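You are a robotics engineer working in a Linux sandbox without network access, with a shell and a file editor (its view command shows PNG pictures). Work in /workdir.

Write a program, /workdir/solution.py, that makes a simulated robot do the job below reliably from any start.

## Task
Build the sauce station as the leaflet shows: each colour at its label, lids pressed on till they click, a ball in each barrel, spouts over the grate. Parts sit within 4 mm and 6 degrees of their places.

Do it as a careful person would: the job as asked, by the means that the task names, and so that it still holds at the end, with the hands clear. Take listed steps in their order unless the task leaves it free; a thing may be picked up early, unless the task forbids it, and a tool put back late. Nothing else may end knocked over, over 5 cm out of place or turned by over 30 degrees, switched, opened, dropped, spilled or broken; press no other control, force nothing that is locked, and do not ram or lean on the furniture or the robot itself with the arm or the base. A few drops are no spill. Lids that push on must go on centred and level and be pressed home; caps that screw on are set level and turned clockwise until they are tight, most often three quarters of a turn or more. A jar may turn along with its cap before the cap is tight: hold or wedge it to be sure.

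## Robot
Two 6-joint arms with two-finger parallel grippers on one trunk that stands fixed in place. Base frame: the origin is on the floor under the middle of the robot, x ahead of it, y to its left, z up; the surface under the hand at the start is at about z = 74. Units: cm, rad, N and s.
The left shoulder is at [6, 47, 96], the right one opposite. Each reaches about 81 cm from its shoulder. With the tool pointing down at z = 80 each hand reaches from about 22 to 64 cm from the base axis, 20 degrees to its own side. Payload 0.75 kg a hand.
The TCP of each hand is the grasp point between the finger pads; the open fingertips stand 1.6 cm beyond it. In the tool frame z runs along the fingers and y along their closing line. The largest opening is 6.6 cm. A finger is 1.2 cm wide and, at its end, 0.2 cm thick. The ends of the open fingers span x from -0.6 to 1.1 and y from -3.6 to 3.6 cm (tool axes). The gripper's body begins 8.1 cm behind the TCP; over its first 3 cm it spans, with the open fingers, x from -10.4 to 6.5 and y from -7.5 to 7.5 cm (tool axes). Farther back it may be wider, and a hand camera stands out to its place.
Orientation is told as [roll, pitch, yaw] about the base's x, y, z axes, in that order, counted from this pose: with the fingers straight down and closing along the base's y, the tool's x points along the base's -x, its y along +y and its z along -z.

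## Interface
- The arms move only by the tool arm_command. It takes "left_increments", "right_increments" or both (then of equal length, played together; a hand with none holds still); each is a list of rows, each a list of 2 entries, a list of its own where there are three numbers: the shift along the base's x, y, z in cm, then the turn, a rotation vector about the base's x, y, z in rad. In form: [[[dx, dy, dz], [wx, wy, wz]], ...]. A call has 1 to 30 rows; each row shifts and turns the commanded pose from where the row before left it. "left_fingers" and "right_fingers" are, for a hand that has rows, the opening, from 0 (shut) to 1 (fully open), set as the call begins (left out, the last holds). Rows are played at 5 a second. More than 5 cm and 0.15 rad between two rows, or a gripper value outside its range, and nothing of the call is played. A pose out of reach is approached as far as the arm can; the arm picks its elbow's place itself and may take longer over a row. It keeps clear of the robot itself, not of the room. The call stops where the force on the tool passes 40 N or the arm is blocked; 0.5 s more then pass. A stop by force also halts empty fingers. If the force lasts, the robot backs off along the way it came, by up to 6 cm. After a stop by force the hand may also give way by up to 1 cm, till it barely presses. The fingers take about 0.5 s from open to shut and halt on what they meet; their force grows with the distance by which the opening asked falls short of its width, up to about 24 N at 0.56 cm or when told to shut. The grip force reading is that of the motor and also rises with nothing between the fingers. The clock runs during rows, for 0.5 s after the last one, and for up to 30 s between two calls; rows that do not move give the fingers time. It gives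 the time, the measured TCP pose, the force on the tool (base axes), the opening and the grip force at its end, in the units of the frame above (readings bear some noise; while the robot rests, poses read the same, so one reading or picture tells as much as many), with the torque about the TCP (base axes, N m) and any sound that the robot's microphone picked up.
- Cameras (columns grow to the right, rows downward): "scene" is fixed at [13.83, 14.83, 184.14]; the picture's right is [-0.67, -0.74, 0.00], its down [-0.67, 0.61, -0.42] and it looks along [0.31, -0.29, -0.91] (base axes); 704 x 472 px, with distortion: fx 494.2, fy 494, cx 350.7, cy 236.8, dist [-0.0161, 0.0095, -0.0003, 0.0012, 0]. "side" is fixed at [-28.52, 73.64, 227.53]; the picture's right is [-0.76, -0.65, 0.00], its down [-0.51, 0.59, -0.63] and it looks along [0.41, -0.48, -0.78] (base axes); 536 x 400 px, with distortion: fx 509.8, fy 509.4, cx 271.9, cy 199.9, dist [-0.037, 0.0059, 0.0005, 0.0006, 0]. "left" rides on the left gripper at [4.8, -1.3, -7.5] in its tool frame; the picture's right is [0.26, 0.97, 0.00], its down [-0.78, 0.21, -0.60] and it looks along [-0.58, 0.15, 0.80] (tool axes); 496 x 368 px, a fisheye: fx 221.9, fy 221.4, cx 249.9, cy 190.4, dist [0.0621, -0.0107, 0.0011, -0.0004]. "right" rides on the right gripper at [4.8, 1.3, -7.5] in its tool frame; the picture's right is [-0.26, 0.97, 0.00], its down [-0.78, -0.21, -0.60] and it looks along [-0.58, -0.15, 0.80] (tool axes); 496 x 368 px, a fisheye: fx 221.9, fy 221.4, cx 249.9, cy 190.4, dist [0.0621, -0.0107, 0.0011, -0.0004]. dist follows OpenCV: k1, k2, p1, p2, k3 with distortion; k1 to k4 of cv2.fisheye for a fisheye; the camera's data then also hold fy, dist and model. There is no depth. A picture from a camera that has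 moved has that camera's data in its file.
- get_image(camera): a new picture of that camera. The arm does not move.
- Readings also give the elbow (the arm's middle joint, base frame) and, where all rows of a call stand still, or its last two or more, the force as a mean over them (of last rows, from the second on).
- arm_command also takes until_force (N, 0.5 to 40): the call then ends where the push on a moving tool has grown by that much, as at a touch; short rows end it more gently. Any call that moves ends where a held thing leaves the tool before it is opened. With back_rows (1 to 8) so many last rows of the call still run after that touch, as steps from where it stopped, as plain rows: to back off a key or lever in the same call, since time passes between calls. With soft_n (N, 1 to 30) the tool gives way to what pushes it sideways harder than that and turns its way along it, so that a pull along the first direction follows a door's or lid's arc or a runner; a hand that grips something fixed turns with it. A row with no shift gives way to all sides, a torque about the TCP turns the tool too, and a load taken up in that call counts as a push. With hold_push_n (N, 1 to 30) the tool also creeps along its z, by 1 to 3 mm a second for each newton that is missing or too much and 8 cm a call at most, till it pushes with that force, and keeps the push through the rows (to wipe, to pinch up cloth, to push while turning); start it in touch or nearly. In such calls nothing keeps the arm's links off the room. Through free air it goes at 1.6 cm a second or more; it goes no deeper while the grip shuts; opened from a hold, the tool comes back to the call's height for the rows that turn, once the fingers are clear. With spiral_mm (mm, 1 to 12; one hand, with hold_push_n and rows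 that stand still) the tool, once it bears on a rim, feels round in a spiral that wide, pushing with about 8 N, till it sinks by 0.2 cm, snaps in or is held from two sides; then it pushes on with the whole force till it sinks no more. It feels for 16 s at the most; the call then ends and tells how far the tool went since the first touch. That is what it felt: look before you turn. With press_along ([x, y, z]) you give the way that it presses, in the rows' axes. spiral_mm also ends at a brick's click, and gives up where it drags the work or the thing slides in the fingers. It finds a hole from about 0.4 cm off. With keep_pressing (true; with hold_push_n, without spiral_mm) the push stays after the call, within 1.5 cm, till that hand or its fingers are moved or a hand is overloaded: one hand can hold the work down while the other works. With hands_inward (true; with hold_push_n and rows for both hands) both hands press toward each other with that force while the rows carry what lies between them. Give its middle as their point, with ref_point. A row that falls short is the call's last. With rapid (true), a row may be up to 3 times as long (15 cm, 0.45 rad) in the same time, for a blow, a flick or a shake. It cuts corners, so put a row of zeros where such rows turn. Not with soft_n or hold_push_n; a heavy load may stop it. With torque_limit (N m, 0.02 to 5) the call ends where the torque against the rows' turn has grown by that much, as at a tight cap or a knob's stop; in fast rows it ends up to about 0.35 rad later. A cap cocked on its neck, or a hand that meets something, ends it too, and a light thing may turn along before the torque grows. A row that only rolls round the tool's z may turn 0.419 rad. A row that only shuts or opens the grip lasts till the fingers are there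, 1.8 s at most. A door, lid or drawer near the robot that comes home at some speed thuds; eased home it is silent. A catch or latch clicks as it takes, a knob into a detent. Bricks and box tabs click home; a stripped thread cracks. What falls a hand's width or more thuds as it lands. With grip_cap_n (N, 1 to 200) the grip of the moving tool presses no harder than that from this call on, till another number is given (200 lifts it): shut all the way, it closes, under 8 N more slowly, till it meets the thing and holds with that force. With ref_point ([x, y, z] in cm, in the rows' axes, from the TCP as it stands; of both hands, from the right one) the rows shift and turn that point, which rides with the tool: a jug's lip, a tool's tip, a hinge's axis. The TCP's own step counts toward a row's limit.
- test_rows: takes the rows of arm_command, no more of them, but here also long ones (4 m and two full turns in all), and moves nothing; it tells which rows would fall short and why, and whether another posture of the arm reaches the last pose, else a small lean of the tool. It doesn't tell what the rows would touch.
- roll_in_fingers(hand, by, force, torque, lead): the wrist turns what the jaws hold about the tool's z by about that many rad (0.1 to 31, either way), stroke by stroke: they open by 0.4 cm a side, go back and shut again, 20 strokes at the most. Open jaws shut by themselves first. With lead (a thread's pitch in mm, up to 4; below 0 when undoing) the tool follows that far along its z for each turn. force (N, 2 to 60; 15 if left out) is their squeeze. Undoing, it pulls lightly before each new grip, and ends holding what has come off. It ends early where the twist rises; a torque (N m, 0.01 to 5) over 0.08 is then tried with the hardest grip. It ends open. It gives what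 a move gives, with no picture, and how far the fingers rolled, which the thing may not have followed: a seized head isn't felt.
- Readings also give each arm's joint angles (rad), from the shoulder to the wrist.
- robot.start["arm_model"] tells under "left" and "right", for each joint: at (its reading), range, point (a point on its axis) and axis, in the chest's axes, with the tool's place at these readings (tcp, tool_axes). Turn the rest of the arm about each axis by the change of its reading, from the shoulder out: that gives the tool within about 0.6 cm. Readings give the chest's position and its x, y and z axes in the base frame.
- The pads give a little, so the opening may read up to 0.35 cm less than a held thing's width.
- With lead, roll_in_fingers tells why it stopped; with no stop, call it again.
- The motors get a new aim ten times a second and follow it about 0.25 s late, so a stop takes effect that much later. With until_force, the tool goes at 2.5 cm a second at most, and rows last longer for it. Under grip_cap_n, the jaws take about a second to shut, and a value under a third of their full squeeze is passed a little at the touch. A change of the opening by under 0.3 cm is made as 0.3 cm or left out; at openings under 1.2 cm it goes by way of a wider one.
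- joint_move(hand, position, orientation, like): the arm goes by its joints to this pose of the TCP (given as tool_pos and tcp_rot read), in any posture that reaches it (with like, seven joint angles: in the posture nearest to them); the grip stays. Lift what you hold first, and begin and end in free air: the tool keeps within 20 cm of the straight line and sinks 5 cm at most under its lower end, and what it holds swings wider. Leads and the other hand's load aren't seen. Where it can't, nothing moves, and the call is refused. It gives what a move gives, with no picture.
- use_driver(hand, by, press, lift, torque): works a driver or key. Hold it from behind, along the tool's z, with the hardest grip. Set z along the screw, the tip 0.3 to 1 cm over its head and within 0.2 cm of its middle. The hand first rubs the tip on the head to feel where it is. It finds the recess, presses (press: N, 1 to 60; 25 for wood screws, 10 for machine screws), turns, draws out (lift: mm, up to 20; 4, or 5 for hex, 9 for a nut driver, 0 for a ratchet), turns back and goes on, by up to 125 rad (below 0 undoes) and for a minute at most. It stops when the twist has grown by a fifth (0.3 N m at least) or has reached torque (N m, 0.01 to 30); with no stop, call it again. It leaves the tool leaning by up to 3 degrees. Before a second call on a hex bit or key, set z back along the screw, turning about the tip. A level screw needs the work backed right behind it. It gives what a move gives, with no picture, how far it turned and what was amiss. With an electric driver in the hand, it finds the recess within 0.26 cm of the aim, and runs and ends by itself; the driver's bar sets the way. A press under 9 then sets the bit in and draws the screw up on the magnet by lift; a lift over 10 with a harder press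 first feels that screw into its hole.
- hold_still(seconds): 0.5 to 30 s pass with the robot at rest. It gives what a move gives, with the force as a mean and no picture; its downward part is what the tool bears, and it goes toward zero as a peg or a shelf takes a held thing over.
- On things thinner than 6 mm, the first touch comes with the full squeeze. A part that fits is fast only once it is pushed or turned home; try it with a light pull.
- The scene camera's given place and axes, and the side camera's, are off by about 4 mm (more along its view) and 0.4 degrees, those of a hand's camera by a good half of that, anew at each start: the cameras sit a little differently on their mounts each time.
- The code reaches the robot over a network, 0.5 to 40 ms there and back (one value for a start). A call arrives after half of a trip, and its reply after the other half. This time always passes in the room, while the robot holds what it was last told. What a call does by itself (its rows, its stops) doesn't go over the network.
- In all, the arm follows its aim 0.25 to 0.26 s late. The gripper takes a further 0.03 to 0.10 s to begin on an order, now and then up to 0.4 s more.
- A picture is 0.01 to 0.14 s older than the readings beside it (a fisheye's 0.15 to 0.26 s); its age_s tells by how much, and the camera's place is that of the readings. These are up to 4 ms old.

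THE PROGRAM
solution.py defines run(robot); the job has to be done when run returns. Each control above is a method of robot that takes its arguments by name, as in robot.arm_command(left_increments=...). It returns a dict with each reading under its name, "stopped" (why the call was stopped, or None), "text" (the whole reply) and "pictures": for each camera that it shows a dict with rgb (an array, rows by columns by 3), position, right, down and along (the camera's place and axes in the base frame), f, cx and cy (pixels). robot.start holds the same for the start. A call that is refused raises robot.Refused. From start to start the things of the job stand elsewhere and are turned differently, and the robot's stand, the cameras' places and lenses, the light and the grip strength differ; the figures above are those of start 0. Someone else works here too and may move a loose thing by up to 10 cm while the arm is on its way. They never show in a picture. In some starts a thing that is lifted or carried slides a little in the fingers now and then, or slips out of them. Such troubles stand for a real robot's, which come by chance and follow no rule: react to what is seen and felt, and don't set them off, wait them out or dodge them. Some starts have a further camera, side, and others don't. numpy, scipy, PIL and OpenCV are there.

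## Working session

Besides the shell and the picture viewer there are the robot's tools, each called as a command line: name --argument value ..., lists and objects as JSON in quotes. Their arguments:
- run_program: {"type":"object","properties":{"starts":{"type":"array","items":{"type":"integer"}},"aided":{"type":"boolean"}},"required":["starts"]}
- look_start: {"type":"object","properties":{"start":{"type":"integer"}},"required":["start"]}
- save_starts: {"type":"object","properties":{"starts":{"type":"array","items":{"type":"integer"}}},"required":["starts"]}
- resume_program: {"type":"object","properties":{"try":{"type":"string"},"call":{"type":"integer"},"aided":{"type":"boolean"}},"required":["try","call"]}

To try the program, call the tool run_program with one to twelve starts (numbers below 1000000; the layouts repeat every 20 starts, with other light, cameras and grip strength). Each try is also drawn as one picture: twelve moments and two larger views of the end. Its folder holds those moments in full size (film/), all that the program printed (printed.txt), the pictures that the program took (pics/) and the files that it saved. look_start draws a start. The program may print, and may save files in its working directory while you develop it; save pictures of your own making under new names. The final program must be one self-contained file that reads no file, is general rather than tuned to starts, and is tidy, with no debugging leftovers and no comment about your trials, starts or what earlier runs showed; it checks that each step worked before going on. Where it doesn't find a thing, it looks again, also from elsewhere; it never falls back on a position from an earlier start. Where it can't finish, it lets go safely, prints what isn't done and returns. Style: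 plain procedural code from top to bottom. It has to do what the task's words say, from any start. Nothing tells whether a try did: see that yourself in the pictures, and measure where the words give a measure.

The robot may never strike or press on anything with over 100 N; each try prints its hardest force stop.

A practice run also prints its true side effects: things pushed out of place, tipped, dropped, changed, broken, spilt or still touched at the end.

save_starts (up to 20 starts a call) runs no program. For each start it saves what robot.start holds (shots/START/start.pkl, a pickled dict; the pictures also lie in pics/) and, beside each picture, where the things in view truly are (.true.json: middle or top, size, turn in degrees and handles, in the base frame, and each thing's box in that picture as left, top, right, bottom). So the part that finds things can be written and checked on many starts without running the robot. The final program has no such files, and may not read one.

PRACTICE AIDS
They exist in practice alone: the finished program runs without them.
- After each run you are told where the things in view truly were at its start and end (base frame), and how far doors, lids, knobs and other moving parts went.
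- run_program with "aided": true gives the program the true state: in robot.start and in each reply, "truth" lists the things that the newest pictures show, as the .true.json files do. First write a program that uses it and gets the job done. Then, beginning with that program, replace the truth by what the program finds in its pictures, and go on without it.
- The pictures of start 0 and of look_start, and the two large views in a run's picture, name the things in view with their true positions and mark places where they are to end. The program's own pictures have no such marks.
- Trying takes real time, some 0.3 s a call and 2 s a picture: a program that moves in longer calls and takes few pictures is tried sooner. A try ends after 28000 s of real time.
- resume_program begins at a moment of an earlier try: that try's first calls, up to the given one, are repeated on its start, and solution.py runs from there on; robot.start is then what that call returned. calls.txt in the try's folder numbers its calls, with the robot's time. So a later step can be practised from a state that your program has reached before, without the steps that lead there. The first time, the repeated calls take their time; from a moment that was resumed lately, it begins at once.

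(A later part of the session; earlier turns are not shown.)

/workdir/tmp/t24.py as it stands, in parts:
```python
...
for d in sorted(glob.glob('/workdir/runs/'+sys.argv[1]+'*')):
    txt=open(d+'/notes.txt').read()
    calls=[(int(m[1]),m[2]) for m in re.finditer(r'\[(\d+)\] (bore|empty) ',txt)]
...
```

```bash
cd /workdir && cat src/f_search.py src/c_state.py
```

```text
# ---------------------------------------------------------------- finding things

COLOURS = {"brown": (0.2, 0.1), "yellow": (0.13, 0.3), "red": (0.5, -0.03)}
STANDING = {"station": spread(0.4, 0, 0, 2), "jar tray": spread(0.4, 0, 0, 2), "pump tray": spread(0.4, 0, 0, 2),
            "grate": spread(0.3, 0.03, 0.1, 1.5), "jar": spread(0.3, 0.03, 0.2, 0), "lid": spread(0.3, 0.03, 0.3, 0),
            "barrel": spread(0.2, 0.03, 1.5, 0), "ball": spread(0.2, 0.05, 0, 0), "spring": spread(0.2, 0.04, 1, 15),
            "plunger": spread(0.2, 0.05, 2, 4)}
LEAST_MATCH = {"station": 0.4, "jar tray": 0.4, "pump tray": 0.35, "grate": 0.36, "jar": 0.42, "lid": 0.42,
               "barrel": 0.4, "ball": 0.28, "spring": 0.3, "plunger": 0.4}
FURNITURE = ("station", "jar tray", "pump tray")
YAW_STEPS = {"station": np.arange(0, 360, 8), "jar tray": np.arange(-120, -59, 5), "pump tray": np.arange(-120, -59, 5),
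             "grate": np.arange(0, 180, 6), "plunger": np.arange(0, 360, 15), "spring": np.arange(0, 360, 90)}


def distance_to(kind, points):
    """How far points, given in a shape's frame, lie outside its solids."""
    distance = np.full(points.shape[:-1], 99.0)
    for low, high in SHAPES[kind]["boxes"]:
        out = np.maximum(low - points, points - high)
        distance = np.minimum(distance, np.linalg.norm(np.maximum(out, 0), axis=-1) + np.minimum(out.max(-1), 0))
    for x, y, r, low, high in SHAPES[kind]["cylinders"]:
        wide, tall = np.hypot(points[..., 0] - x, points[..., 1] - y) - r, np.maximum(low - points[..., 2], points[..., 2] - high)
        distance = np.minimum(distance, np.hypot(np.maximum(wide, 0), np.maximum(tall, 0)) + np.minimum(np.maximum(wide, tall), 0))
    return distance


def middle_of(kind):
    return SHAPES[kind]["edges"][:, :3].mean(0)


def ground(places):
    """The height of the table, tray or station under each place."""
    heights = np.zeros(len(places))
    for name, low, high, height in (
            ("jar tray", (-JAR_TRAY_X, JAR_TRAY_NEAR), (JAR_TRAY_X, JAR_TRAY_FAR), TRAY_FLOOR),
            ("pump tray", (PUMP_TRAY_LEFT, PUMP_TRAY_NEAR), (PUMP_TRAY_RIGHT, PUMP_TRAY_FAR), TRAY_FLOOR),
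            ("station", (-APRON_X, APRON_FRONT), (APRON_X, BLOCK_FRONT), APRON_TOP),
            ("station", (-BLOCK_X, BLOCK_FRONT), (BLOCK_X, BLOCK_BACK), BLOCK_TOP)):
        local = apply(inverse(where(name)), np.c_[places[:, :2], heights])[:, :2]
        heights[((local > low) & (local < high)).all(1)] = height
    return heights + where("table")[2, 3]


def resting_poses(name, centre, reach, step):
    """Poses in which a thing may stand round a place, clear of the other things."""
    kind = NODES[name]["kind"]
    grid = np.dstack(np.meshgrid(*[np.arange(-reach, reach + step, step)] * 2)).reshape(-1, 2)
    places = grid[np.linalg.norm(grid, axis=1) <= reach] + centre[:2]
    part = kind in GRIPS
    places = np.c_[places, ground(places) if part else np.full(len(places), where("table")[2, 3])]
    for other in things() if part else ():
        if other != name and NODES[other]["kind"] in GRIPS and NODES[other]["sure"]:
            middles = apply(inverse(where(other)), places + (0, 0, middle_of(kind)[2]))
            places = places[distance_to(NODES[other]["kind"], middles) > 0.5]
    frames = np.repeat([flat_pose(0, 0, 0, yaw) for yaw in np.radians(YAW_STEPS.get(kind, [0]))], len(places), 0)
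    frames[:, :3, 3] = np.tile(places, (len(frames) // max(len(places), 1), 1))
    return frames


def scan(view, name, frames, blur, count):
    """The most promising of many poses, at least a little apart."""
    camera = where(view["camera"])
    eyes = np.einsum("nji,nj->ni", frames[:, :3, :3], camera[:3, 3] - frames[:, :3, 3])
    _, sides = np.unique(np.round(unit(eyes) * 5) @ (1, 20, 400), return_inverse=True)
    scores = np.zeros(len(frames))
    for side in range(sides.max() + 1):
        points, tangents, _ = own_outline(name, eyes[sides == side].mean(0))
        skip = 1 + len(points) // 90
        scores[sides == side] = rate(layer(view, name), points[::skip], tangents[::skip] * skip, inverse(camera) @ frames[sides == side], blur)
    scores[(frames[:, :3, 3] - camera[:3, 3]) @ camera[:3, 2] < 3] = -1
    best = []
    while len(best) < count and scores.max() > 0.05:
        best.append(frames[scores.argmax()])
        scores[(np.linalg.norm(frames[:, :3, 3] - best[-1][:3, 3], axis=1) < 1.3)
               & (np.einsum("nij,ij->n", frames[:, :3, :3], best[-1][:3, :3]) > 2.7)] = -1
    return best


def match(view, name, share=0.3):
    """How well the picture shows a thing where it is believed to be; None if less than this share of it could show."""
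    edges = visible_edges(view, [name]).get(name)
    frame = relative(view, name)[0]
    if edges is None or len(edges[0]) < share * min(200, len(own_outline(name, inverse(frame)[:3, 3])[0])):
        return None
    return float(rate(layer(view, name), *edges[:2], frame[None], 1.3)[0])


def slotted(view):
    """Whether the grate's slots show; its outline alone is much like that of the empty recess."""
    along = np.arange(-11.5, 11.5, 0.1)
    points = apply(where("grate"), np.c_[along, 0 * along, np.full(len(along), GRATE_TOP)])
    seen = in_sight(view, points, np.full(len(points), "grate"))
    if seen.sum() < 60:
        return False
    grey = sample(view["image"], project(view, apply(inverse(where(view["camera"])), points[seen]))[None])[0].mean(1)
    waves = np.convolve(np.diff(grey) * np.exp(2j * np.pi * along[seen][1:]), np.ones(30) / 30, "valid")
    note("slots", np.median(abs(waves)))  #dev
    return np.median(abs(waves)) > 1.5


def pale_disc(view, name):
    """Whether a loose ball's place shows a pale spot whose hue differs from all round it."""
    middle, hues = apply(relative(view, name)[0], (0, 0, BALL_R)), layer(view, name)["image"]
    rim = ring(view["f"] * BALL_R / np.linalg.norm(middle), 0, 16)[None, :, :2]
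    inside, outside = (project(view, middle) + share * rim for share in (0.55, 1.6))
    own = sample(hues, inside)[0].mean(0)
    return (np.percentile(np.linalg.norm(sample(hues, outside)[0] - own, axis=1), 25) > 14 and np.linalg.norm(own) < 110
            and sample(view["image"], inside).mean() > 0.88 * np.median(sample(view["image"], outside).mean(2)))


def genuine(view, name):
    kind = NODES[name]["kind"]
    return slotted(view) if kind == "grate" else pale_disc(view, name) if kind == "ball" else True


def shows(view, name):
    return (match(view, name) or 0) > LEAST_MATCH[NODES[name]["kind"]] and genuine(view, name)


def swing(name, degrees):
    """Allows for a turn of a held part about the place where it is held."""
    node = NODES[name]
    turns = np.eye(3)[:3 if node["kind"] in YAW_STEPS else 0 if node["kind"] == "ball" else 2]
    steps = np.c_[np.cross((0, 0, GRIPS[node["kind"]][0]), turns), turns] * np.radians(degrees)
    FILTER["cov"][node["at"], node["at"]] += steps.T @ steps


def unsettle(name, share=1.0):
    """Allows that a tray, the station or a held part has been pushed."""
    if name in FURNITURE:
        loosen(name, share * spread(1.0, 0, 0, 4))
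    else:
        loosen(name, share * spread(0.35, 0.45, 0, 0))
        swing(name, share * 7)


def turn_to_fit(view, name):
    """Tries every turn of a standing spring or plunger about its own axis."""
    frame, yaws = relative(view, name)[0], np.radians(np.arange(0, 360, 3))
    edges = visible_edges(view, [name]).get(name)
    if edges is None:
        return False
    points, tangents, groups = edges
    keep = groups >= (6 if NODES[name]["kind"] == "plunger" else 0)
    if keep.sum() < 20:
        return False
    scores = rate(view, points[keep], tangents[keep], np.array([frame @ flat_pose(0, 0, 0, yaw) for yaw in yaws]), 1.5)
    if scores.max() < max(scores[[-1, 0, 1]].max() + 0.15, 0.35):
        return False
    note("turned", name, np.degrees(yaws[scores.argmax()]), scores[0], scores.max())  #dev
    put(name, NODES[name]["parent"], NODES[name]["pose"] @ flat_pose(0, 0, 0, yaws[scores.argmax()]), STANDING[NODES[name]["kind"]])
    return True


def photograph(robot, camera):
    return prepare(robot.get_image(camera=camera)["pictures"][camera], camera)


def look(robot, camera):
    """Takes a picture and fits it; a tray, the station or a held part that does not fit is sought more widely."""
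    view = photograph(robot, camera)
    for name in FURNITURE:
        unsettle(name, 0.02)
    before, view["report"] = snapshot(), observe(view)
    eye = where(view["camera"])[:3, 3]
    near = [name for name in FURNITURE if np.linalg.norm(apply(where(name), middle_of(name)) - eye) < 36]
    scores = {name: match(view, name) for name in near + carried("left") + carried("right") if NODES[name]["kind"] != "ball"}
    astray = [name for name, score in scores.items() if score is not None and score < LEAST_MATCH[NODES[name]["kind"]]]
    if astray:
        plain = snapshot()
        restore(before)
        for name in astray:
            unsettle(name)
        report = observe(view)
        gain = sum((match(view, name) or 0) - score for name, score in scores.items() if score is not None)
        note("astray", camera, {name: round(scores[name], 2) for name in astray}, gain)  #dev
        if gain > 0.12 and any(shows(view, name) for name in astray):
            view["report"] = report
        else:
            restore(plain)
    note_hues(view)
    return view


def has_room(name):
    """Whether a thing keeps out of the parts that are known to be where they are believed."""
    solids = SHAPES[NODES[name]["kind"]]["cylinders"].reshape(-1, 5) if name not in FURNITURE else np.zeros((0, 5))
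    core = apply(where(name), np.c_[solids[:, :2], solids[:, 3:].mean(1)])
    return all((distance_to(NODES[other]["kind"], apply(inverse(where(other)), core)) > 0.5 * solids[:, 2]).all()
               for other in things() if other != name and NODES[other]["kind"] in GRIPS and NODES[other]["sure"])


def search(view, name, centre, reach, least):
    """Looks for a thing round a place, and moves it there in the filter if it is found."""
    node, kind = NODES[name], NODES[name]["kind"]
    before = dict(node)
    scale = view["f"] / np.linalg.norm(where(view["camera"])[:3, 3] - centre)
    step = max(0.45, 4.0 / scale) * (1 if kind in GRIPS else 1.5)
    frames, results = resting_poses(name, centre, reach, step), []
    node.update(parent=None, lost=False)
    for frame in scan(view, name, frames, 2.5 if step * scale < 6 else 4, 10):
        node["pose"] = frame
        sigma = STANDING[kind] * [step / 0.5, step / 0.5, 1, 1, 1, 2]
        for blurs in ((2.5, 2.5, 1.5), (1.5, 1.3)):
            edges = visible_edges(view, [name]).get(name)
            if edges:
                change = best_step(layer(view, name), *edges[:2], relative(view, name)[0], np.diag(sigma ** 2), blurs)
                node["pose"] = node["pose"] @ nudges(change[None])[0]
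            sigma = sigma / 2
        results.append(((match(view, name, 0.55) or 0) * genuine(view, name) * has_room(name), node["pose"]))
    node.update(before)
    score, frame = max(results, default=(0, None), key=lambda result: (
        result[0] > least, result[0] - (0.02 if kind in GRIPS else 0.005) * np.linalg.norm(result[1][:3, 3] - centre)))
    note("search", name, view["camera"], np.array(sorted([r[0] for r in results])[::-1][:4]), None if frame is None else frame[:3, 3])  #dev
    if score > least:
        if kind == "grate" and frame[:3, 0] @ where(name)[:3, 0] < 0:
            frame = frame @ flat_pose(0, 0, 0, np.pi)
        HUES.pop(name, None)
        put(name, "table", inverse(where("table")) @ frame, STANDING[kind])
        node["sure"] = True
    return score > least


def is_loose(name):
    """Whether a thing is a part that is neither held nor built in."""
    return NODES[name]["kind"] in GRIPS and not any(rides_on(name, carrier) for carrier in HANDS + ("station",))


def review(view):
    """Checks the loose parts that a near picture should show, and looks round for those of which it shows nothing."""
    eye, missing, changed = where(view["camera"])[:3, 3], [], []
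    for name in filter(is_loose, things()):
        if np.linalg.norm(where(name)[:3, 3] - eye) < 45 and match(view, name) is not None:
            if NODES[name]["kind"] in ("spring", "plunger") and turn_to_fit(view, name):
                changed.append(name)
            if shows(view, name):
                NODES[name]["sure"] = True
            elif (match(view, name) or 0) < (0.17 if NODES[name]["sure"] else 0.3):
                note("missing", name, match(view, name))  #dev
                NODES[name]["sure"] = False
                missing.append(name)
    changed += [name for name in missing if search(view, name, where(name)[:3, 3], 12, LEAST_MATCH[NODES[name]["kind"]] + 0.1)]
    if changed:
        view["report"].update(observe(view, sorted(set(changed))))
        note_hues(view)


def hue(view, name, points):
    """Redness and yellowness of those points of a thing that show; None if too few do."""
    points = apply(where(name), points)
    points = points[in_sight(view, points, np.full(len(points), name))]
    if len(points) < 5:
        return None
    red, green, blue = np.median(sample(view["rgb"], project(view, apply(inverse(where(view["camera"])), points))[None])[0], 0)
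    return np.array([red - green, green - blue]) / (red + green + blue + 15)


def note_hues(view):
    """Collects the colours of the jars, lids, plungers and labels that the picture shows."""
    for name, (found, _) in view["report"].items():
        kind, eye = NODES[name]["kind"], inverse(relative(view, name)[0])[:3, 3]
        spots = {}
        if kind == "jar":
            spots[name] = [(*(JAR_R * spin(2, angle) @ unit(eye * (1, 1, 0)))[:2], z) for angle in (-0.6, 0, 0.6) for z in (7, 7.7, 8.4, 9.1)]
        elif kind in ("lid", "plunger"):
            spots[name] = ring(2.05, LID_TOP, 16)[:, :3] if kind == "lid" else ring(0.9, HEAD_TOP, 12)[:, :3]
        elif kind == "station" and unit(eye)[1] < -0.25:
            spots = {f"label {i}": [((i - 1) * HOLE_PITCH + x, BLOCK_FRONT, z) for x in np.linspace(-2.6, 2.6, 6) for z in (4.1, 5.4)]
                     for i in range(3)}
        for key, points in spots.items():
            seen = hue(view, name, points) if found > 0.55 else None
            if seen is not None:
                HUES.setdefault(key, []).append(seen)


def by_colour(kind):
    """Which of three things has which colour, with allowance for the cameras' cast."""
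    def misfit(names):
        off = np.array([np.median(HUES[name], 0) - hue for name, hue in zip(names, COLOURS.values()) if name in HUES])
        return ((off - 0.7 * off.mean(0)) ** 2).sum() if len(off) else 0
    return dict(zip(COLOURS, min(permutations(f"{kind} {i}" for i in range(3)), key=misfit)))


def lay_out_kit():
    """The first guess for each part is the place that its tray has for it."""
    for i, side in enumerate((-1, 0, 1)):
        for kind, tray, x, y, lift in (
                ("ball", "jar tray", side * SEAT_PITCH, 0, 0.07), ("lid", "jar tray", side * 8.7, 8.8, 0), ("jar", "jar tray", side * 8.7, 19, 0),
                ("spring", "pump tray", 0.3 + side * 6.4, -7.5, 0), ("barrel", "pump tray", side * SOCKET_PITCH, 0, 0),
                ("plunger", "pump tray", side * SOCKET_PITCH, ROD_SOCKET_Y, 0)):
            put(f"{kind} {i}", tray, flat_pose(x, y, TRAY_FLOOR + lift), STANDING[kind], kind)
    put("grate", "pump tray", flat_pose(13.9, 3, TRAY_FLOOR, np.pi / 2), STANDING["grate"], "grate")




# ---------------------------------------------------------------- what is known, and how well

NODES = {}
FILTER = {"cov": np.zeros((0, 0))}
ARMS = {}
HUES = {}
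HEARD = []
JOINT_ERROR = np.radians([0.5, 0.6, 0.8, 1.5, 2.0, 4.0])
HAND_SLACK = np.array([0.08, 0.08, 0.08, 0.005, 0.005, 0.005])


def spread(across, along, lean, yaw):
    """Standard deviations of a pose in its own axes; the angles are given in degrees."""
    return np.array([across, across, along, *np.radians([lean, lean, yaw])])


def put(name, parent, local, sigma, kind=None):
    """Sets a node's pose in its parent's frame and forgets what was known of it."""
    if name not in NODES:
        size = len(FILTER["cov"])
        NODES[name] = {"at": slice(size, size + 6), "kind": kind}
        FILTER["cov"] = np.pad(FILTER["cov"], (0, 6))
    node = NODES[name]
    node.update(parent=parent, pose=local, lost=False, sure=False)
    FILTER["cov"][node["at"], :] = FILTER["cov"][:, node["at"]] = 0
    loosen(name, sigma)


def loosen(name, sigma):
    at = NODES[name]["at"]
    FILTER["cov"][at, at] += np.diag(np.square(sigma))


def locate(name):
    """A node's pose in the base frame, and the matrix from the filter's errors to its twist."""
    node = NODES[name]
    if node["parent"]:
        frame, twist = locate(node["parent"])
    else:
        frame, twist = np.eye(4), np.zeros((6, len(FILTER["cov"])))
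    if name in HANDS:
        frame, points, axes = forward(name, ARMS[name]["joints"] + NODES[name + " joints"]["pose"])
        twist[:, NODES[name + " joints"]["at"]] = np.c_[np.cross(points, axes), axes].T
    frame = frame @ node["pose"]
    turn = frame[:3, :3]
    twist[:, node["at"]] = np.block([[turn, np.cross(frame[:3, 3], turn.T).T], [np.zeros((3, 3)), turn]])
    return frame, twist


def where(name):
    return locate(name)[0]


def rides_on(name, carrier):
    return name is not None and (name == carrier or rides_on(NODES[name]["parent"], carrier))


def correct(step):
    for node in NODES.values():
        part = step[node["at"]]
        if node["pose"].ndim == 1:
            node["pose"] = node["pose"] + part
        elif part.any():
            node["pose"] = node["pose"] @ nudges(part[None])[0]


def snapshot():
    return {name: dict(node) for name, node in NODES.items()}, FILTER["cov"].copy()


def restore(state):
    for name, node in state[0].items():
        NODES[name].update(node)
    FILTER["cov"] = state[1].copy()


def renew_slack(hand, distance):
    """What the joints' offsets leave unexplained changes as the hand moves."""
    keep, node = np.exp(-(distance + 0.3) / 20), NODES[hand]
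    error = np.r_[node["pose"][:3, 3], turn_between(np.eye(4), node["pose"])]
    node["pose"] = nudges(keep * error[None])[0]
    FILTER["cov"][node["at"], :] *= keep
    FILTER["cov"][:, node["at"]] *= keep
    loosen(hand, np.sqrt(1 - keep ** 2) * HAND_SLACK)


def camera_pose(picture):
    axes = np.array([picture["right"], picture["down"], picture["along"]], float).T
    return pose(picture["position"], Rotation.from_matrix(axes).as_matrix())


def take_readings(reply):
    HEARD.extend((reply.get("heard") or "").replace(",", " ").split())
    for hand in HANDS:
        ARMS[hand].update(joints=np.array(reply[hand + "_joint angles"])[[0, 1, 3, 4, 5, 6]] * JOINT_SIGNS[hand],
                          width=reply[hand + "_gripper_width"], force=np.array(reply[hand + "_force"]))


def begin(start):
    NODES.clear()
    HUES.clear()
    FILTER["cov"] = np.zeros((0, 0))
    for hand in HANDS:
        ARMS[hand] = {"lag": LAG_GUESS.copy(), "lag cov": np.array([np.diag(row ** 2) for row in LAG_DOUBT])}
    take_readings(start)
    put("table", None, flat_pose(0, 0, TABLE_Z), spread(0, 0.2, 0, 0))
    put("scene camera", None, camera_pose(start["pictures"]["scene"]), spread(0.55, 1.0, 0.5, 0.5))
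    for hand in HANDS:
        read = pose(start[hand + "_tool_pos"], Rotation.from_euler("xyz", start[hand + "_tcp_rot"]).as_matrix() @ TOOL_DOWN)
        put(hand + " joints", None, np.zeros(6), JOINT_ERROR)
        put(hand, None, np.eye(4), HAND_SLACK, "fingers")
        put(hand + " camera", hand, inverse(read) @ camera_pose(start["pictures"][hand]), spread(0.25, 0.3, 0.3, 0.3))
```

```bash
cd /workdir && cat src/b_shapes.py src/e_motion.py
```

```text
# ---------------------------------------------------------------- the kit's shapes

# Each part has its origin at its foot and z along its axis; the station's front is its -y.
BLOCK_X, BLOCK_FRONT, BLOCK_BACK, BLOCK_FOOT, BLOCK_TOP = 13.52, -1.1, 7.64, 0.23, 6.56
HOLE_PITCH, HOLE_Y, HOLE_R, HOLE_MOUTH, HOLE_FLOOR = 8.6, 3.13, 2.87, 2.92, 1.2
APRON_X, APRON_FRONT, APRON_TOP = 13.47, -7.6, 1.56
RECESS_X, RECESS_FRONT, RECESS_BACK, RECESS_FLOOR = 12.2, -7.19, -1.81, 1.33
LABEL_X, LABEL_LOW, LABEL_HIGH = 3.47, 3.51, 6.02
JAR_R, JAR_BORE, JAR_TOP = 2.75, 2.44, 9.9
LID_R, LID_HOLE, LID_PLUG, LID_RIM, LID_TOP = 2.86, 1.25, 2.35, 0.6, 1.56
TUBE_R, NECK_R, FLANGE_R, FLANGE_LOW, FLANGE_HIGH, BARREL_TOP = 1.19, 1.2, 1.8, 9.81, 10.19, 11.98
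BORE_R, BORE_MOUTH, BORE_CHAMFER = 0.86, 0.94, 0.12
BALL_R, BALL_SEAT, TUBE_TIP_R, ROD_TIP_R = 0.75, 2.0, 1.08, 0.68
COIL_R, WIRE_R, COIL_LOW, COIL_HIGH, SPRING_TOP = 1.53, 0.12, 0.26, 4.1, 4.42
ROD_R, HEAD_R, HEAD_LOW, HEAD_TOP, CROWN_R, CROWN_LOW = 0.77, 1.79, 7.6, 9.57, 1.51, 9.17
SPOUT_R, SPOUT_Z, SPOUT_BEND, BEND_Z, SPOUT_END, SPOUT_END_Z = 0.43, 8.56, 6.6, 8.2, 7.63, 6.75
GRATE_X, GRATE_Y, GRATE_TOP, PLATE_X, PLATE_Y = 12.06, 2.47, 1.66, 11.68, 2.15
TRAY_FLOOR, RIM_TOP, TRAY_TOP = 0.4, 0.95, 1.09
JAR_TRAY_X, JAR_TRAY_NEAR, JAR_TRAY_FAR, SEAT_PITCH = 13.32, -4.89, 24.04, 7.0
PUMP_TRAY_LEFT, PUMP_TRAY_RIGHT, PUMP_TRAY_NEAR, PUMP_TRAY_FAR = -9.38, 17.25, -11.88, 17.88
SOCKET_PITCH, SOCKET_TOP, BARREL_SOCKET_R, ROD_SOCKET_R, ROD_SOCKET_Y = 6.6, 3.85, 1.67, 1.26, 13.82
TIP_BACK, TIP_FRONT, TIP_THICK, PAD_BACK, PAD_GAP, EDGE_FRONT, EDGE_THICK = -0.13, 0.83, 0.23, -1.26, 0.32, 1.46, 1.57


def curve(points, radius=0.0):
    """One edge; with a radius, the two outlines of a tube round it."""
    points = np.asarray(points, float)
    rows = np.c_[(points[1:] + points[:-1]) / 2, np.diff(points, axis=0), np.full(len(points) - 1, radius)]
    return np.r_[rows, rows * [1, 1, 1, -1, -1, -1, 1]] if radius else rows


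def line(start, end, count, radius=0.0):
    return curve(np.linspace(start, end, count + 1), radius)


def ring(r, z, count, x=0.0, y=0.0, radius=0.0):
    angles, r = np.linspace(0, 2 * np.pi, count + 1), r / np.cos(np.pi / count)
    return curve(np.c_[x + r * np.cos(angles), y + r * np.sin(angles), np.full(count + 1, z)], radius)


def wall(r, low, high, count, x=0.0, y=0.0):
    return line((x, y, low), (x, y, high), count, r)


def rectangle(left, right, near, far, z, corner, counts):
    return ([line((left + corner, y, z), (right - corner, y, z), counts[0]) for y in (near, far)]
            + [line((x, near + corner, z), (x, far - corner, z), counts[1]) for x in (left, right)])


def shape(edges, boxes=(), cylinders=(), mouths=()):
    """Edges to look for; solids as (low, high) and (x, y, r, low, high); their openings as (x, y, r, z)."""
    return {"edges": np.vstack(edges), "group": np.repeat(np.arange(len(edges)), [len(edge) for edge in edges]),
            "boxes": np.array(boxes, float), "cylinders": np.array(cylinders, float), "mouths": mouths}


def station_shape():
    holes = (-HOLE_PITCH, 0, HOLE_PITCH)
    edges = rectangle(-BLOCK_X, BLOCK_X, BLOCK_FRONT, BLOCK_BACK, BLOCK_TOP, 0.5, (36, 14))
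    edges += [ring(r, z, 44, x, HOLE_Y) for x in holes for r, z in ((HOLE_MOUTH, BLOCK_TOP), (HOLE_R, HOLE_FLOOR))]
    edges += rectangle(-RECESS_X, RECESS_X, RECESS_FRONT, RECESS_BACK, APRON_TOP, 0.2, (24, 8))
    edges += [line((-APRON_X, APRON_FRONT, z), (APRON_X, APRON_FRONT, z), 24) for z in (BLOCK_FOOT, APRON_TOP)]
    edges += [line((-BLOCK_X, BLOCK_BACK, BLOCK_FOOT), (BLOCK_X, BLOCK_BACK, BLOCK_FOOT), 24)]
    for side in (-1, 1):
        edges += [line((side * APRON_X, APRON_FRONT, APRON_TOP), (side * APRON_X, BLOCK_FRONT, APRON_TOP), 10),
                  line((side * BLOCK_X, APRON_FRONT, BLOCK_FOOT), (side * BLOCK_X, BLOCK_BACK, BLOCK_FOOT), 16)]
    for x in holes:
        edges += [line((x - LABEL_X, BLOCK_FRONT, z), (x + LABEL_X, BLOCK_FRONT, z), 8) for z in (LABEL_LOW, LABEL_HIGH)]
        edges += [line((end, BLOCK_FRONT, LABEL_LOW), (end, BLOCK_FRONT, LABEL_HIGH), 4) for end in (x - LABEL_X, x + LABEL_X)]
    return shape(edges, [((-BLOCK_X, BLOCK_FRONT, 0), (BLOCK_X, BLOCK_BACK, BLOCK_TOP)),
                         ((-APRON_X, APRON_FRONT, 0), (APRON_X, BLOCK_FRONT, APRON_TOP))],
                 mouths=[(x, HOLE_Y, HOLE_MOUTH, BLOCK_TOP) for x in holes])


def jar_tray_shape():
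    rims = [((x - 0.2, JAR_TRAY_NEAR, 0), (x + 0.2, JAR_TRAY_FAR, RIM_TOP)) for x in (0.3 - JAR_TRAY_X, JAR_TRAY_X - 0.3)]
    rims += [((-JAR_TRAY_X, y - 0.2, 0), (JAR_TRAY_X, y + 0.2, RIM_TOP)) for y in (JAR_TRAY_NEAR + 0.3, JAR_TRAY_FAR - 0.3)]
    return shape(rectangle(-JAR_TRAY_X, JAR_TRAY_X, JAR_TRAY_NEAR, JAR_TRAY_FAR, TRAY_TOP, 1.2, (30, 30)), rims)


def pump_tray_shape():
    sockets = [(x, y, r, 0, SOCKET_TOP) for x in (-SOCKET_PITCH, 0, SOCKET_PITCH)
               for y, r in ((0, BARREL_SOCKET_R), (ROD_SOCKET_Y, ROD_SOCKET_R))]
    edges = rectangle(PUMP_TRAY_LEFT, PUMP_TRAY_RIGHT, PUMP_TRAY_NEAR, PUMP_TRAY_FAR, TRAY_TOP, 1.2, (30, 30))
    for x, y, r, _, top in sockets:
        edges += [ring(r, top, 18, x, y), ring(r, TRAY_FLOOR, 18, x, y), wall(r, TRAY_FLOOR + 0.2, top - 0.2, 5, x, y)]
    return shape(edges, cylinders=sockets)


def spring_shape():
    turns = np.linspace(0, 7, 155)
    heights = np.interp(turns, (0, 1, 6, 7), (WIRE_R, COIL_LOW, COIL_HIGH, SPRING_TOP - WIRE_R))
    wire = np.c_[COIL_R * np.cos(2 * np.pi * turns), COIL_R * np.sin(2 * np.pi * turns), heights]
    return shape([curve(wire[first:first + 23], WIRE_R) for first in range(0, 154, 22)],
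                 cylinders=[(0, 0, COIL_R + WIRE_R, 0, SPRING_TOP)], mouths=[(0, 0, COIL_R - WIRE_R, SPRING_TOP)])


def fingers_shape():
    """The outline of the fully open fingers as their own camera sees it."""
    edges = []
    for side in (-1, 1):
        back, front, pad, edge = ((x, side * (FULL_WIDTH / 2 + y), z) for x, y, z in (
            (TIP_BACK, 0, FINGERTIP), (TIP_FRONT, 0, FINGERTIP), (PAD_BACK, PAD_GAP, -1.5), (EDGE_FRONT, EDGE_THICK, -1.5)))
        edges += [line(back, front, 6), line(back, pad, 14), line(np.add(front, (0, side * TIP_THICK, 0)), edge, 14)]
    return shape(edges)


def make_shapes():
    return {
        "station": station_shape(),
        "jar tray": jar_tray_shape(),
        "pump tray": pump_tray_shape(),
        "fingers": fingers_shape(),
        "grate": shape(rectangle(-GRATE_X, GRATE_X, -GRATE_Y, GRATE_Y, GRATE_TOP, 0.3, (30, 10))
                       + rectangle(-GRATE_X, GRATE_X, -GRATE_Y, GRATE_Y, 0, 0.3, (30, 10))
                       + rectangle(-PLATE_X, PLATE_X, -PLATE_Y, PLATE_Y, GRATE_TOP, 0.1, (30, 10)),
                       [((-GRATE_X, -GRATE_Y, 0), (GRATE_X, GRATE_Y, GRATE_TOP))]),
        "jar": shape([ring(JAR_R, JAR_TOP, 40), ring(JAR_BORE, JAR_TOP, 30), ring(JAR_R, 0, 40), wall(JAR_R, 0.2, JAR_TOP - 0.2, 22)],
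                     cylinders=[(0, 0, JAR_R, 0, JAR_TOP)]),
        "lid": shape([ring(LID_R, LID_TOP, 44), ring(LID_HOLE, LID_TOP, 26), ring(LID_R, LID_RIM, 44), ring(LID_PLUG, 0, 30)],
                     cylinders=[(0, 0, LID_R, LID_RIM, LID_TOP), (0, 0, LID_PLUG, 0, LID_RIM)], mouths=[(0, 0, LID_HOLE, LID_TOP)]),
        "barrel": shape([ring(NECK_R, BARREL_TOP, 22), ring(BORE_MOUTH, BARREL_TOP, 20),
                         ring(BORE_R, BARREL_TOP - BORE_CHAMFER, 20), ring(FLANGE_R, FLANGE_HIGH, 28),
                         ring(FLANGE_R, FLANGE_LOW, 28), ring(TUBE_TIP_R, 0, 20), wall(TUBE_R, 0.4, FLANGE_LOW, 24),
                         wall(NECK_R, FLANGE_HIGH + 0.1, BARREL_TOP - 0.1, 5)],
                        cylinders=[(0, 0, TUBE_TIP_R, 0, 0.3), (0, 0, TUBE_R, 0.3, FLANGE_LOW), (0, 0, FLANGE_R, FLANGE_LOW, FLANGE_HIGH),
                                   (0, 0, NECK_R, FLANGE_HIGH, BARREL_TOP)], mouths=[(0, 0, BORE_MOUTH, BARREL_TOP)]),
        "ball": shape([ring(BALL_R, 0, 20) + [0, 0, BALL_R, 0, 0, 0, 0]], cylinders=[(0, 0, 0.8 * BALL_R, 0.2 * BALL_R, 1.8 * BALL_R)]),
        "spring": spring_shape(),
        "plunger": shape([ring(CROWN_R, HEAD_TOP, 28), ring(HEAD_R, CROWN_LOW, 28), ring(HEAD_R, HEAD_LOW, 28), ring(ROD_TIP_R, 0, 16),
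                          wall(HEAD_R, HEAD_LOW + 0.1, CROWN_LOW - 0.1, 4), wall(ROD_R, 0.5, HEAD_LOW, 20),
                          line((0, -HEAD_R - 0.1, SPOUT_Z), (0, -SPOUT_BEND, BEND_Z), 14, SPOUT_R),
                          line((0, -SPOUT_BEND, BEND_Z), (0, -SPOUT_END, SPOUT_END_Z), 5, SPOUT_R)],
                         [((-0.3, -SPOUT_BEND, SPOUT_Z - 0.3), (0.3, 0, BEND_Z + 0.3)),
                          ((-0.2, -SPOUT_END, SPOUT_END_Z), (0.2, 0.3 - SPOUT_END, SPOUT_END_Z + 0.4))],
                         [(0, 0, ROD_TIP_R, 0, 0.4), (0, 0, ROD_R, 0.4, HEAD_LOW), (0, 0, HEAD_R, HEAD_LOW, CROWN_LOW),
                          (0, 0, CROWN_R, CROWN_LOW, HEAD_TOP)]),
    }


SHAPES = make_shapes()


# ---------------------------------------------------------------- moving

# A joint rests off its aim by: a bias, a share of its load, and friction that grows with the load.
LAG_GUESS = 1e-3 * np.array([[0, 0, 2.3, 0], [3, 2.8, 7, 1.7], [1, 1.3, 3, 1.2], [0, 0, 2.3, 0], [0, 2, 2.5, 0], [0, 0, 2.3, 0]])
LAG_DOUBT = 1e-3 * np.array([[2, 0, 2, 0], [5, 1, 4, 0.6], [4, 1, 3, 0.8], [3, 8, 2, 3], [3, 5, 2, 2], [3, 8, 2, 3]])
STIFFNESS = np.array([150.0, 270.0, 300.0, 85.0, 140.0, 13.0])


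class Mishap(Exception):
    """A step did not go as planned."""


def expect(condition, trouble):
    if not condition:
        raise Mishap(trouble)


def joint_torques(hand, joints, point, force):
    """What a force at a point of the hand does to each joint, in N m."""
    _, points, axes = forward(hand, joints)
    return np.cross(axes, point - points) @ force / 100


def lag_terms(hand, joints, way):
    tool, points, axes = forward(hand, joints)
    load = np.zeros(6)
    for joint_count, weight, middle in ((2, 8, (points[1] + 2 * points[2]) / 3), (3, 7, (points[2] + points[3]) / 2),
                                        (6, 8, apply(tool, (-1, 0, -12)))):
        load[:joint_count] -= weight / 100 * np.cross(axes, middle - points)[:joint_count, 2]
    return np.c_[np.ones(6), load, -way, -way * abs(load)]


def expected_lag(hand, joints, way):
    return (lag_terms(hand, joints, way) * ARMS[hand]["lag"]).sum(1)


def learn_lag(hand, way, distance):
    arm = ARMS[hand]
    arm["lag cov"][:, 0, 0] += (3e-4 + 1e-4 * min(distance, 20)) ** 2
    terms = lag_terms(hand, arm["joints"], way)
    for j in np.nonzero(way)[0]:
        link = arm["lag cov"][j] @ terms[j]
        gain = link / (terms[j] @ link + 4e-3 ** 2)
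        surprise = arm["joints"][j] - arm["aim"][j] - terms[j] @ arm["lag"][j]
        arm["lag"][j] += gain * np.clip(surprise, -0.015, 0.015)
        arm["lag cov"][j] -= np.outer(gain, link)


def joints_for(hand, tool):
    """The readings at which the tool truly has this pose; None where the arm cannot work."""
    joints = backward(hand, tool @ inverse(NODES[hand]["pose"]))
    if joints is None:
        return None
    joints = joints - NODES[hand + " joints"]["pose"]
    return joints if (joints > JOINT_LOW).all() and (joints < JOINT_HIGH).all() else None


def posture(hand, tool):
    joints = joints_for(hand, tool)
    expect(joints is not None, "a pose is out of reach")
    return joints


def straight_path(hand, start, goal, step):
    """Joint angles along a straight line of the tool."""
    shift, turn = goal[:3, 3] - start[:3, 3], turn_between(start, goal)
    count = int(np.ceil(max(np.linalg.norm(shift), 30 * np.linalg.norm(turn), 1e-6) / step))
    return [posture(hand, pose(start[:3, 3] + part * shift, Rotation.from_rotvec(part * turn).as_matrix() @ start[:3, :3]))
            for part in np.arange(1, count + 1) / count]


def swing_path(start, goal, step=3.0):
    """Joint angles on a straight line of the joints, eased at both ends."""
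    count = 1 + int(np.linalg.norm((goal - start) * [60, 50, 40, 25, 25, 25]) * 1.3 / step)
    parts = np.arange(1, count + 1) / count
    return [start + (goal - start) * (part - 0.8 * np.sin(2 * np.pi * part) / (2 * np.pi)) for part in parts]


def sync(robot, hand):
    """Gives the arm a known aim where it stands, from which later rows are counted."""
    arm = ARMS[hand]
    arm["aim"] = arm["joints"] - expected_lag(hand, arm["joints"], np.zeros(6))
    tool = forward(hand, arm["aim"])[0]
    try:
        take_readings(robot.joint_move(hand=hand, position=tool[:3, 3].tolist(),
                                       orientation=Rotation.from_matrix(tool[:3, :3] @ TOOL_DOWN).as_euler("xyz").tolist(),
                                       like=np.insert(arm["aim"] * JOINT_SIGNS[hand], 2, 0).tolist()))
    except robot.Refused:
        note("sync refused")  #dev
        arm["aim"] = arm["joints"]
    renew_slack(hand, 20)


def play(robot, hand, aims, width=None, rest=2):
    """Sends the joints' aims as rows of the tool."""
    arm, rows = ARMS[hand], []
    last = forward(hand, arm["aim"])[0]
    for aim in aims:
        tool = forward(hand, aim)[0]
        shift, turn = tool[:3, 3] - last[:3, 3], turn_between(last, tool)
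        count = 1 + int(max(np.linalg.norm(shift) / 4.9, np.linalg.norm(turn) / 0.145))
        rows += [[(shift / count).tolist(), (turn / count).tolist()]] * count
        last, arm["aim"] = tool, aim
    rows += [[[0, 0, 0], [0, 0, 0]]] * rest
    fingers = {} if width is None else {hand + "_fingers": float(np.clip(width / FULL_WIDTH, 0, 1))}
    for first in range(0, len(rows), 30):
        reply = robot.arm_command(**{hand + "_increments": rows[first:first + 30]}, **fingers)
        take_readings(reply)
        if reply["stopped"]:
            for each in HANDS:
                sync(robot, each)
            raise Mishap(reply["stopped"])


def follow(robot, hand, path, width=None, free=True):
    """Leads the joints along a path, each aim set off by the lag that is expected there."""
    arm = ARMS[hand]
    before, last, way, aims = arm["joints"], arm["joints"], np.zeros(6), []
    lag = arm["joints"] - arm["aim"]
    for joints in path:
        moving = abs(joints - last) > 4e-4
        way, last = np.where(moving, np.sign(joints - last), way), np.where(moving, joints, last)
        aims.append(joints - np.where(way != 0, expected_lag(hand, joints, way), lag))
    play(robot, hand, aims, width)
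    distance = 40 * np.linalg.norm(arm["joints"] - before)
    renew_slack(hand, distance)
    if free:
        steps = np.diff([before] + list(path), axis=0)
        last_run = (steps * np.cumprod((steps * way > -1e-5)[::-1], axis=0)[::-1]).sum(0)
        learn_lag(hand, way * (abs(last_run + arm["joints"] - path[-1]) > 1e-3) * ((last_run + arm["joints"] - path[-1]) * way > 0), distance)


def glide(robot, hand, goal, step=1.5, width=None, free=True):
    follow(robot, hand, straight_path(hand, where(hand), goal, step), width, free)


def settle(robot, hand, goal, point, across, upright=0.3):
    """Brings a point that rides with the tool to where the goal puts it; the joints with little friction do the last of it."""
    for _ in range(5):
        spot, joints = apply(where(hand), point), ARMS[hand]["joints"]
        miss = apply(goal, point) - spot
        if np.hypot(*miss[:2]) > 0.45 or abs(miss[2]) > upright or np.linalg.norm(turn_between(where(hand), goal)) > 0.03:
            glide(robot, hand, goal, 0.6)
        elif np.hypot(*miss[:2]) > across:
            _, points, axes = forward(hand, joints)
            moves = np.cross(axes, spot - points)[:, :2] * np.array([[1], [0], [0], [1], [1], [0]])
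            follow(robot, hand, [joints + moves @ np.linalg.solve(moves.T @ moves + 4 * np.eye(2), miss[:2])])
        else:
            return
```

```bash
cd /workdir && grep -H -E "MISHAP" runs/0{09,10,11,12,13,14,15,18}*/notes.txt | sed -E 's/runs\///; s/\/notes.txt//; s/MISHAP //' | grep -v "cannot be found" | cut -c1-90 | awk -F: '{a[$1]=a[$1] " " $2} END{for(k in a) print k, a[k]}' | sort | cut -c1-330; sed -n 1,144p src/a_geometry.py | grep -v "^$" | cut -c1-170
```

```text
010_start60  [32] stopped in row 5 (right hand) [143] jar 1 the jar is not where it was [159] jar 1 stopped in row 7 (left hand)
010_start67  [48] stopped in row 4 (right hand) [108] stopped in row 4 (right hand) [122] stopped in row 4 (right hand) [136] stopped in row 3 (right hand) [150] stopped in row 4 (right hand) [164] stopped in row 5 (right hand) [288] jar 1 stopped in row 1 (left hand) [292] jar 1 the jar is not where it was [327] jar 1 the jar d
010_start74  [51] stopped in row 5 (left hand) [73] grate the grate has turned [77] grate the grate has turned [81] grate the grate has turned [85] grate the grate has turned
011_start81  [394] ball 2 the ball is not where it was [400] ball 1 the ball is not where it was [408] ball 1 the ball is not where it was [443] ball 0 the ball is not where it was [449] ball 0 the ball is not where it was [453] ball 0 the ball is not where it was [458] ball 0 the ball is not where it was [489] ball 2 the ball i
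011_start82  [272] jar 1 the jar is not where it was [658] ball 1 the ball is not where it was [668] ball 0 the fingers missed the ball [672] ball 0 the ball is not where it was [675] ball 0 the ball is not where it was [681] ball 0 the ball is not where it was [686] ball 1 the ball is not where it was [689] ball 0 the ball is n
011_start83  [164] jar 1 the jar is not where it was [691] spring 1 the spring cannot be lined up [820] plunger 0 stopped in row 8 (right hand)
011_start89  [362] jar 2 stopped in row 9 (left hand) [379] jar 2 stopped in row 7 (left hand) [704] ball 0 the ball is not where it was [709] ball 2 the ball is not where it was [717] ball 0 the ball is not where it was [725] ball 0 the ball is not where it was [733] ball 0 the ball is not where it was [741] ball 0 the ball is 
011_start95  [614] ball 0 the ball is not where it was [624] ball 0 the ball's seat is out of reach [625] ball 0 the ball's seat is out of reach [626] ball 0 the ball's seat is out of reach [627] ball 0 the ball's seat is out of reach [628] ball 0 the ball's seat is out of reach [629] ball 0 the ball's seat is out of reach [630]
011_start99  [559] ball 2 the ball is not where it was [564] ball 0 the ball is not where it was [598] ball 2 the ball is not where it was [605] ball 2 the ball is not where it was [615] ball 1 the fingers missed the ball [621] ball 1 the ball is not where it was [623] ball 1 the ball is out of reach [625] ball 1 the ball is out
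013_start102  [196] jar 1 the jar does not go in [559] ball 2 the ball is not in its seat [588] ball 0 the ball is not in its seat [760] ball 0 the ball is out of reach
013_start109  [751] plunger 1 the plunger does not go in
013_start113  [593] ball 0 the ball is not in its seat [697] ball 0 the ball is not where it was [845] ball 0 the ball is not where it was [854] ball 0 the ball is not where it was [861] ball 0 the ball is not where it was
013_start115  [516] ball 1 the ball is not in its seat
015_start121  [115] jar 1 the jar does not go in [208] jar 2 the jar does not go in
015_start124  [230] jar 2 the jar does not go in
015_start125  [45] grate the grate is out of reach [49] grate the grate is out of reach [53] grate the grate is out of reach [57] grate the grate is out of reach [61] grate the grate is out of reach [65] grate the grate is out of reach [69] grate the grate is out of reach [73] grate the grate is out of reach [77] grate the grate
015_start126  [85] jar 1 the jar is not where it was
015_start128  [113] jar 1 the jar does not go in [136] jar 1 the jar does not go in [154] jar 1 the jar does not go in [196] jar 1 the jar does not go in [211] jar 1 the jar is not where it was [254] jar 1 the jar does not go in
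015_start130  [612] plunger 0 the plunger does not go in [659] plunger 1 the plunger is not where it was
015_start131  [117] jar 1 the jar does not go in [270] lid 2 the lid does not go in [579] spring 0 the spring does not go in
015_start132  [639] plunger 2 the plunger does not go in
015_start134  [87] jar 1 the jar is not where it was [378] barrel 0 stopped in row 6 (right hand)
018_start147  [335] lid 1 the lid is not where it was
018_start153  [493] barrel 1 the barrel is not where it was
018_start159  [210] lid 0 the lid is not where it was [273] lid 2 a pose is out of reach [275] lid 2 the lid's seat is out of reach [277] lid 2 the lid's seat is out of reach [531] ball 2 the ball is not where it was
018_start170  [256] lid 2 the lid does not go in [656] spring 2 the spring does not go in [702] plunger 2 the plunger's seat is out of reach [704] plunger 2 the plunger's seat is out of reach [706] plunger 2 the plunger's seat is out of reach
"""Builds the sauce station: grate, jars, lids, barrels, balls, springs and plungers.
One Kalman filter holds the arms' errors, the cameras' places and the poses of all things; it is
fed by fitting the things' edges in the pictures. Lengths are in cm, angles in rad unless said.
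"""
from contextlib import suppress
from itertools import permutations, product
import cv2
import numpy as np
from scipy.spatial.distance import cdist
from scipy.spatial.transform import Rotation
HANDS = ("left", "right")
OTHER = {"left": "right", "right": "left"}
TABLE_Z = 74.0
RANDOM = np.random.default_rng(0)
# ---------------------------------------------------------------- poses
def spin(axis, angle):
    c, s = np.cos(angle), np.sin(angle)
    i, j = (axis + 1) % 3, (axis + 2) % 3
    turn = np.eye(3)
    turn[i, i], turn[i, j], turn[j, i], turn[j, j] = c, -s, s, c
    return turn
def pose(place=(0, 0, 0), turn=np.eye(3)):
    out = np.eye(4)
    out[:3, :3], out[:3, 3] = turn, place
    return out
def flat_pose(x, y, z=0.0, yaw=0.0):
    return pose((x, y, z), spin(2, yaw))
def inverse(frame):
    return pose(-frame[:3, :3].T @ frame[:3, 3], frame[:3, :3].T)
def apply(frame, points):
    return np.asarray(points, float) @ frame[:3, :3].T + frame[:3, 3]
def shifted(frame, shift):
    return pose(frame[:3, 3] + shift, frame[:3, :3])
def nudges(steps):
    """Poses for rows of [shift, rotation vector]."""
    out = np.tile(np.eye(4), (len(steps), 1, 1))
    out[:, :3, :3], out[:, :3, 3] = Rotation.from_rotvec(steps[:, 3:]).as_matrix(), steps[:, :3]
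    return out
def turn_between(start, end):
    return Rotation.from_matrix(end[:3, :3] @ start[:3, :3].T).as_rotvec()
def unit(vectors):
    return vectors / (np.linalg.norm(vectors, axis=-1, keepdims=True) + 1e-12)
def wrap(angle):
    return (angle + np.pi) % (2 * np.pi) - np.pi
def yaw_of(frame):
    return np.arctan2(frame[1, 0], frame[0, 0])
def lean_of(frame):
    return np.arccos(np.clip(frame[2, 2], -1, 1))
# ---------------------------------------------------------------- the arms' kinematics and bodies
SHOULDER = {"left": np.array([6.0, 47.0, 96.0]), "right": np.array([6.0, -47.0, 96.0])}
JOINT_SIGNS = {"left": np.array([-1, 1, 1, -1, 1, -1]), "right": np.ones(6)}
JOINT_AXES = (2, 1, 1, 2, 1, 2)
UPPER_ARM, FOREARM, TOOL_LENGTH = np.array([6.0, 0.0, 30.0]), 30.0, 19.97
LINKS = np.array([(0, 0, 0), UPPER_ARM, (0, 0, FOREARM), (0, 0, 0), (0, 0, 0), (0, 0, TOOL_LENGTH)])
ELBOW_STRAIGHT = np.arctan2(UPPER_ARM[0], UPPER_ARM[2])
JOINT_LOW = np.array([-2.0, -1.5, ELBOW_STRAIGHT + 0.3, -2.8, 0.2, -2.8])
JOINT_HIGH = np.array([2.0, 1.17, 2.9, 2.8, 2.1, 2.8])
TOOL_DOWN = np.diag([-1.0, 1.0, -1.0])
FULL_WIDTH, FINGERTIP = 6.6, 1.6
def forward(hand, joints):
    """The tool's pose, and a point on each joint's axis and that axis."""
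    place, turn, points, axes = SHOULDER[hand], np.eye(3), [], []
    for angle, axis, link in zip(joints, JOINT_AXES, LINKS):
        points.append(place)
        axes.append(turn[:, axis])
        turn = turn @ spin(axis, angle)
        place = place + turn @ link
    return pose(place, turn), np.array(points), np.array(axes)
def backward(hand, tool):
    """Joint angles for a tool pose, elbow up and wrist bent down; None out of reach."""
    wrist = tool[:3, 3] - TOOL_LENGTH * tool[:3, 2] - SHOULDER[hand]
    upper = np.linalg.norm(UPPER_ARM)
    cosine = (wrist @ wrist - upper ** 2 - FOREARM ** 2) / (2 * upper * FOREARM)
    if abs(cosine) > 1:
        return None
    bend, waist = np.arccos(cosine), np.arctan2(wrist[1], wrist[0])
    shoulder = (np.arctan2(np.hypot(*wrist[:2]), wrist[2]) - ELBOW_STRAIGHT
                - np.arctan2(FOREARM * np.sin(bend), upper + FOREARM * cosine))
    elbow = bend + ELBOW_STRAIGHT
    rest = (spin(2, waist) @ spin(1, shoulder + elbow)).T @ tool[:3, :3]
    return np.array([waist, shoulder, elbow, np.arctan2(rest[1, 2], rest[0, 2]),
                     lean_of(rest), np.arctan2(rest[2, 1], -rest[2, 0])])
def tool_turn(azimuth, tilt, roll=0.0):
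    """The fingers point down, tilted towards the azimuth; the hand's camera is then underneath."""
    return spin(2, azimuth) @ spin(0, roll) @ spin(1, -tilt) @ TOOL_DOWN
def bearing(hand, point):
    return np.arctan2(point[1] - SHOULDER[hand][1], point[0] - SHOULDER[hand][0])
def hand_balls(hand, width):
    """The gripper as rows of [x, y, z, radius] in the tool frame."""
    balls = [(middle + x * half, side * (width / 2 + y), z, size) for side in (-1, 1) for x in (-1, 0, 1)
             for z, middle, half, y, size in ((1.4, 0.33, 0.33, 0.17, 0.2), (0.95, 0.3, 0.4, 0.28, 0.28), (0.35, 0.25, 0.45, 0.45, 0.4),
                                              (-0.45, 0.2, 0.55, 0.7, 0.55), (-1.5, 0.1, 0.7, 0.95, 0.75), (-2.8, 0, 1.0, 1.4, 1.1),
                                              (-4.3, 0, 1.2, 1.9, 1.5), (-6.2, 0, 1.2, 2.0, 1.6))]
    balls += [(x, y, -8.6, 1.5) for x in (-1.3, 1.3) for y in np.linspace(-6.4, 6.4, 7)]
    balls += [(5.4, -1.3 if hand == "left" else 1.3, -8.2, 1.4), (3.8, 0, -10, 1.3), (0, 0, -12, 4), (0, 0, -16, 4)]
    balls += [(x, y, -11.5, 2.6) for x in (-5.5, -9) for y in (-1.3, 1.3)]
    return np.array(balls)
def arm_balls(hand, joints):
    _, points, _ = forward(hand, joints)
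    middles = np.r_[np.linspace(points[1], points[2], 7), np.linspace(points[2], points[3], 9)]
    return np.c_[middles, np.full(len(middles), 3.8)]
```

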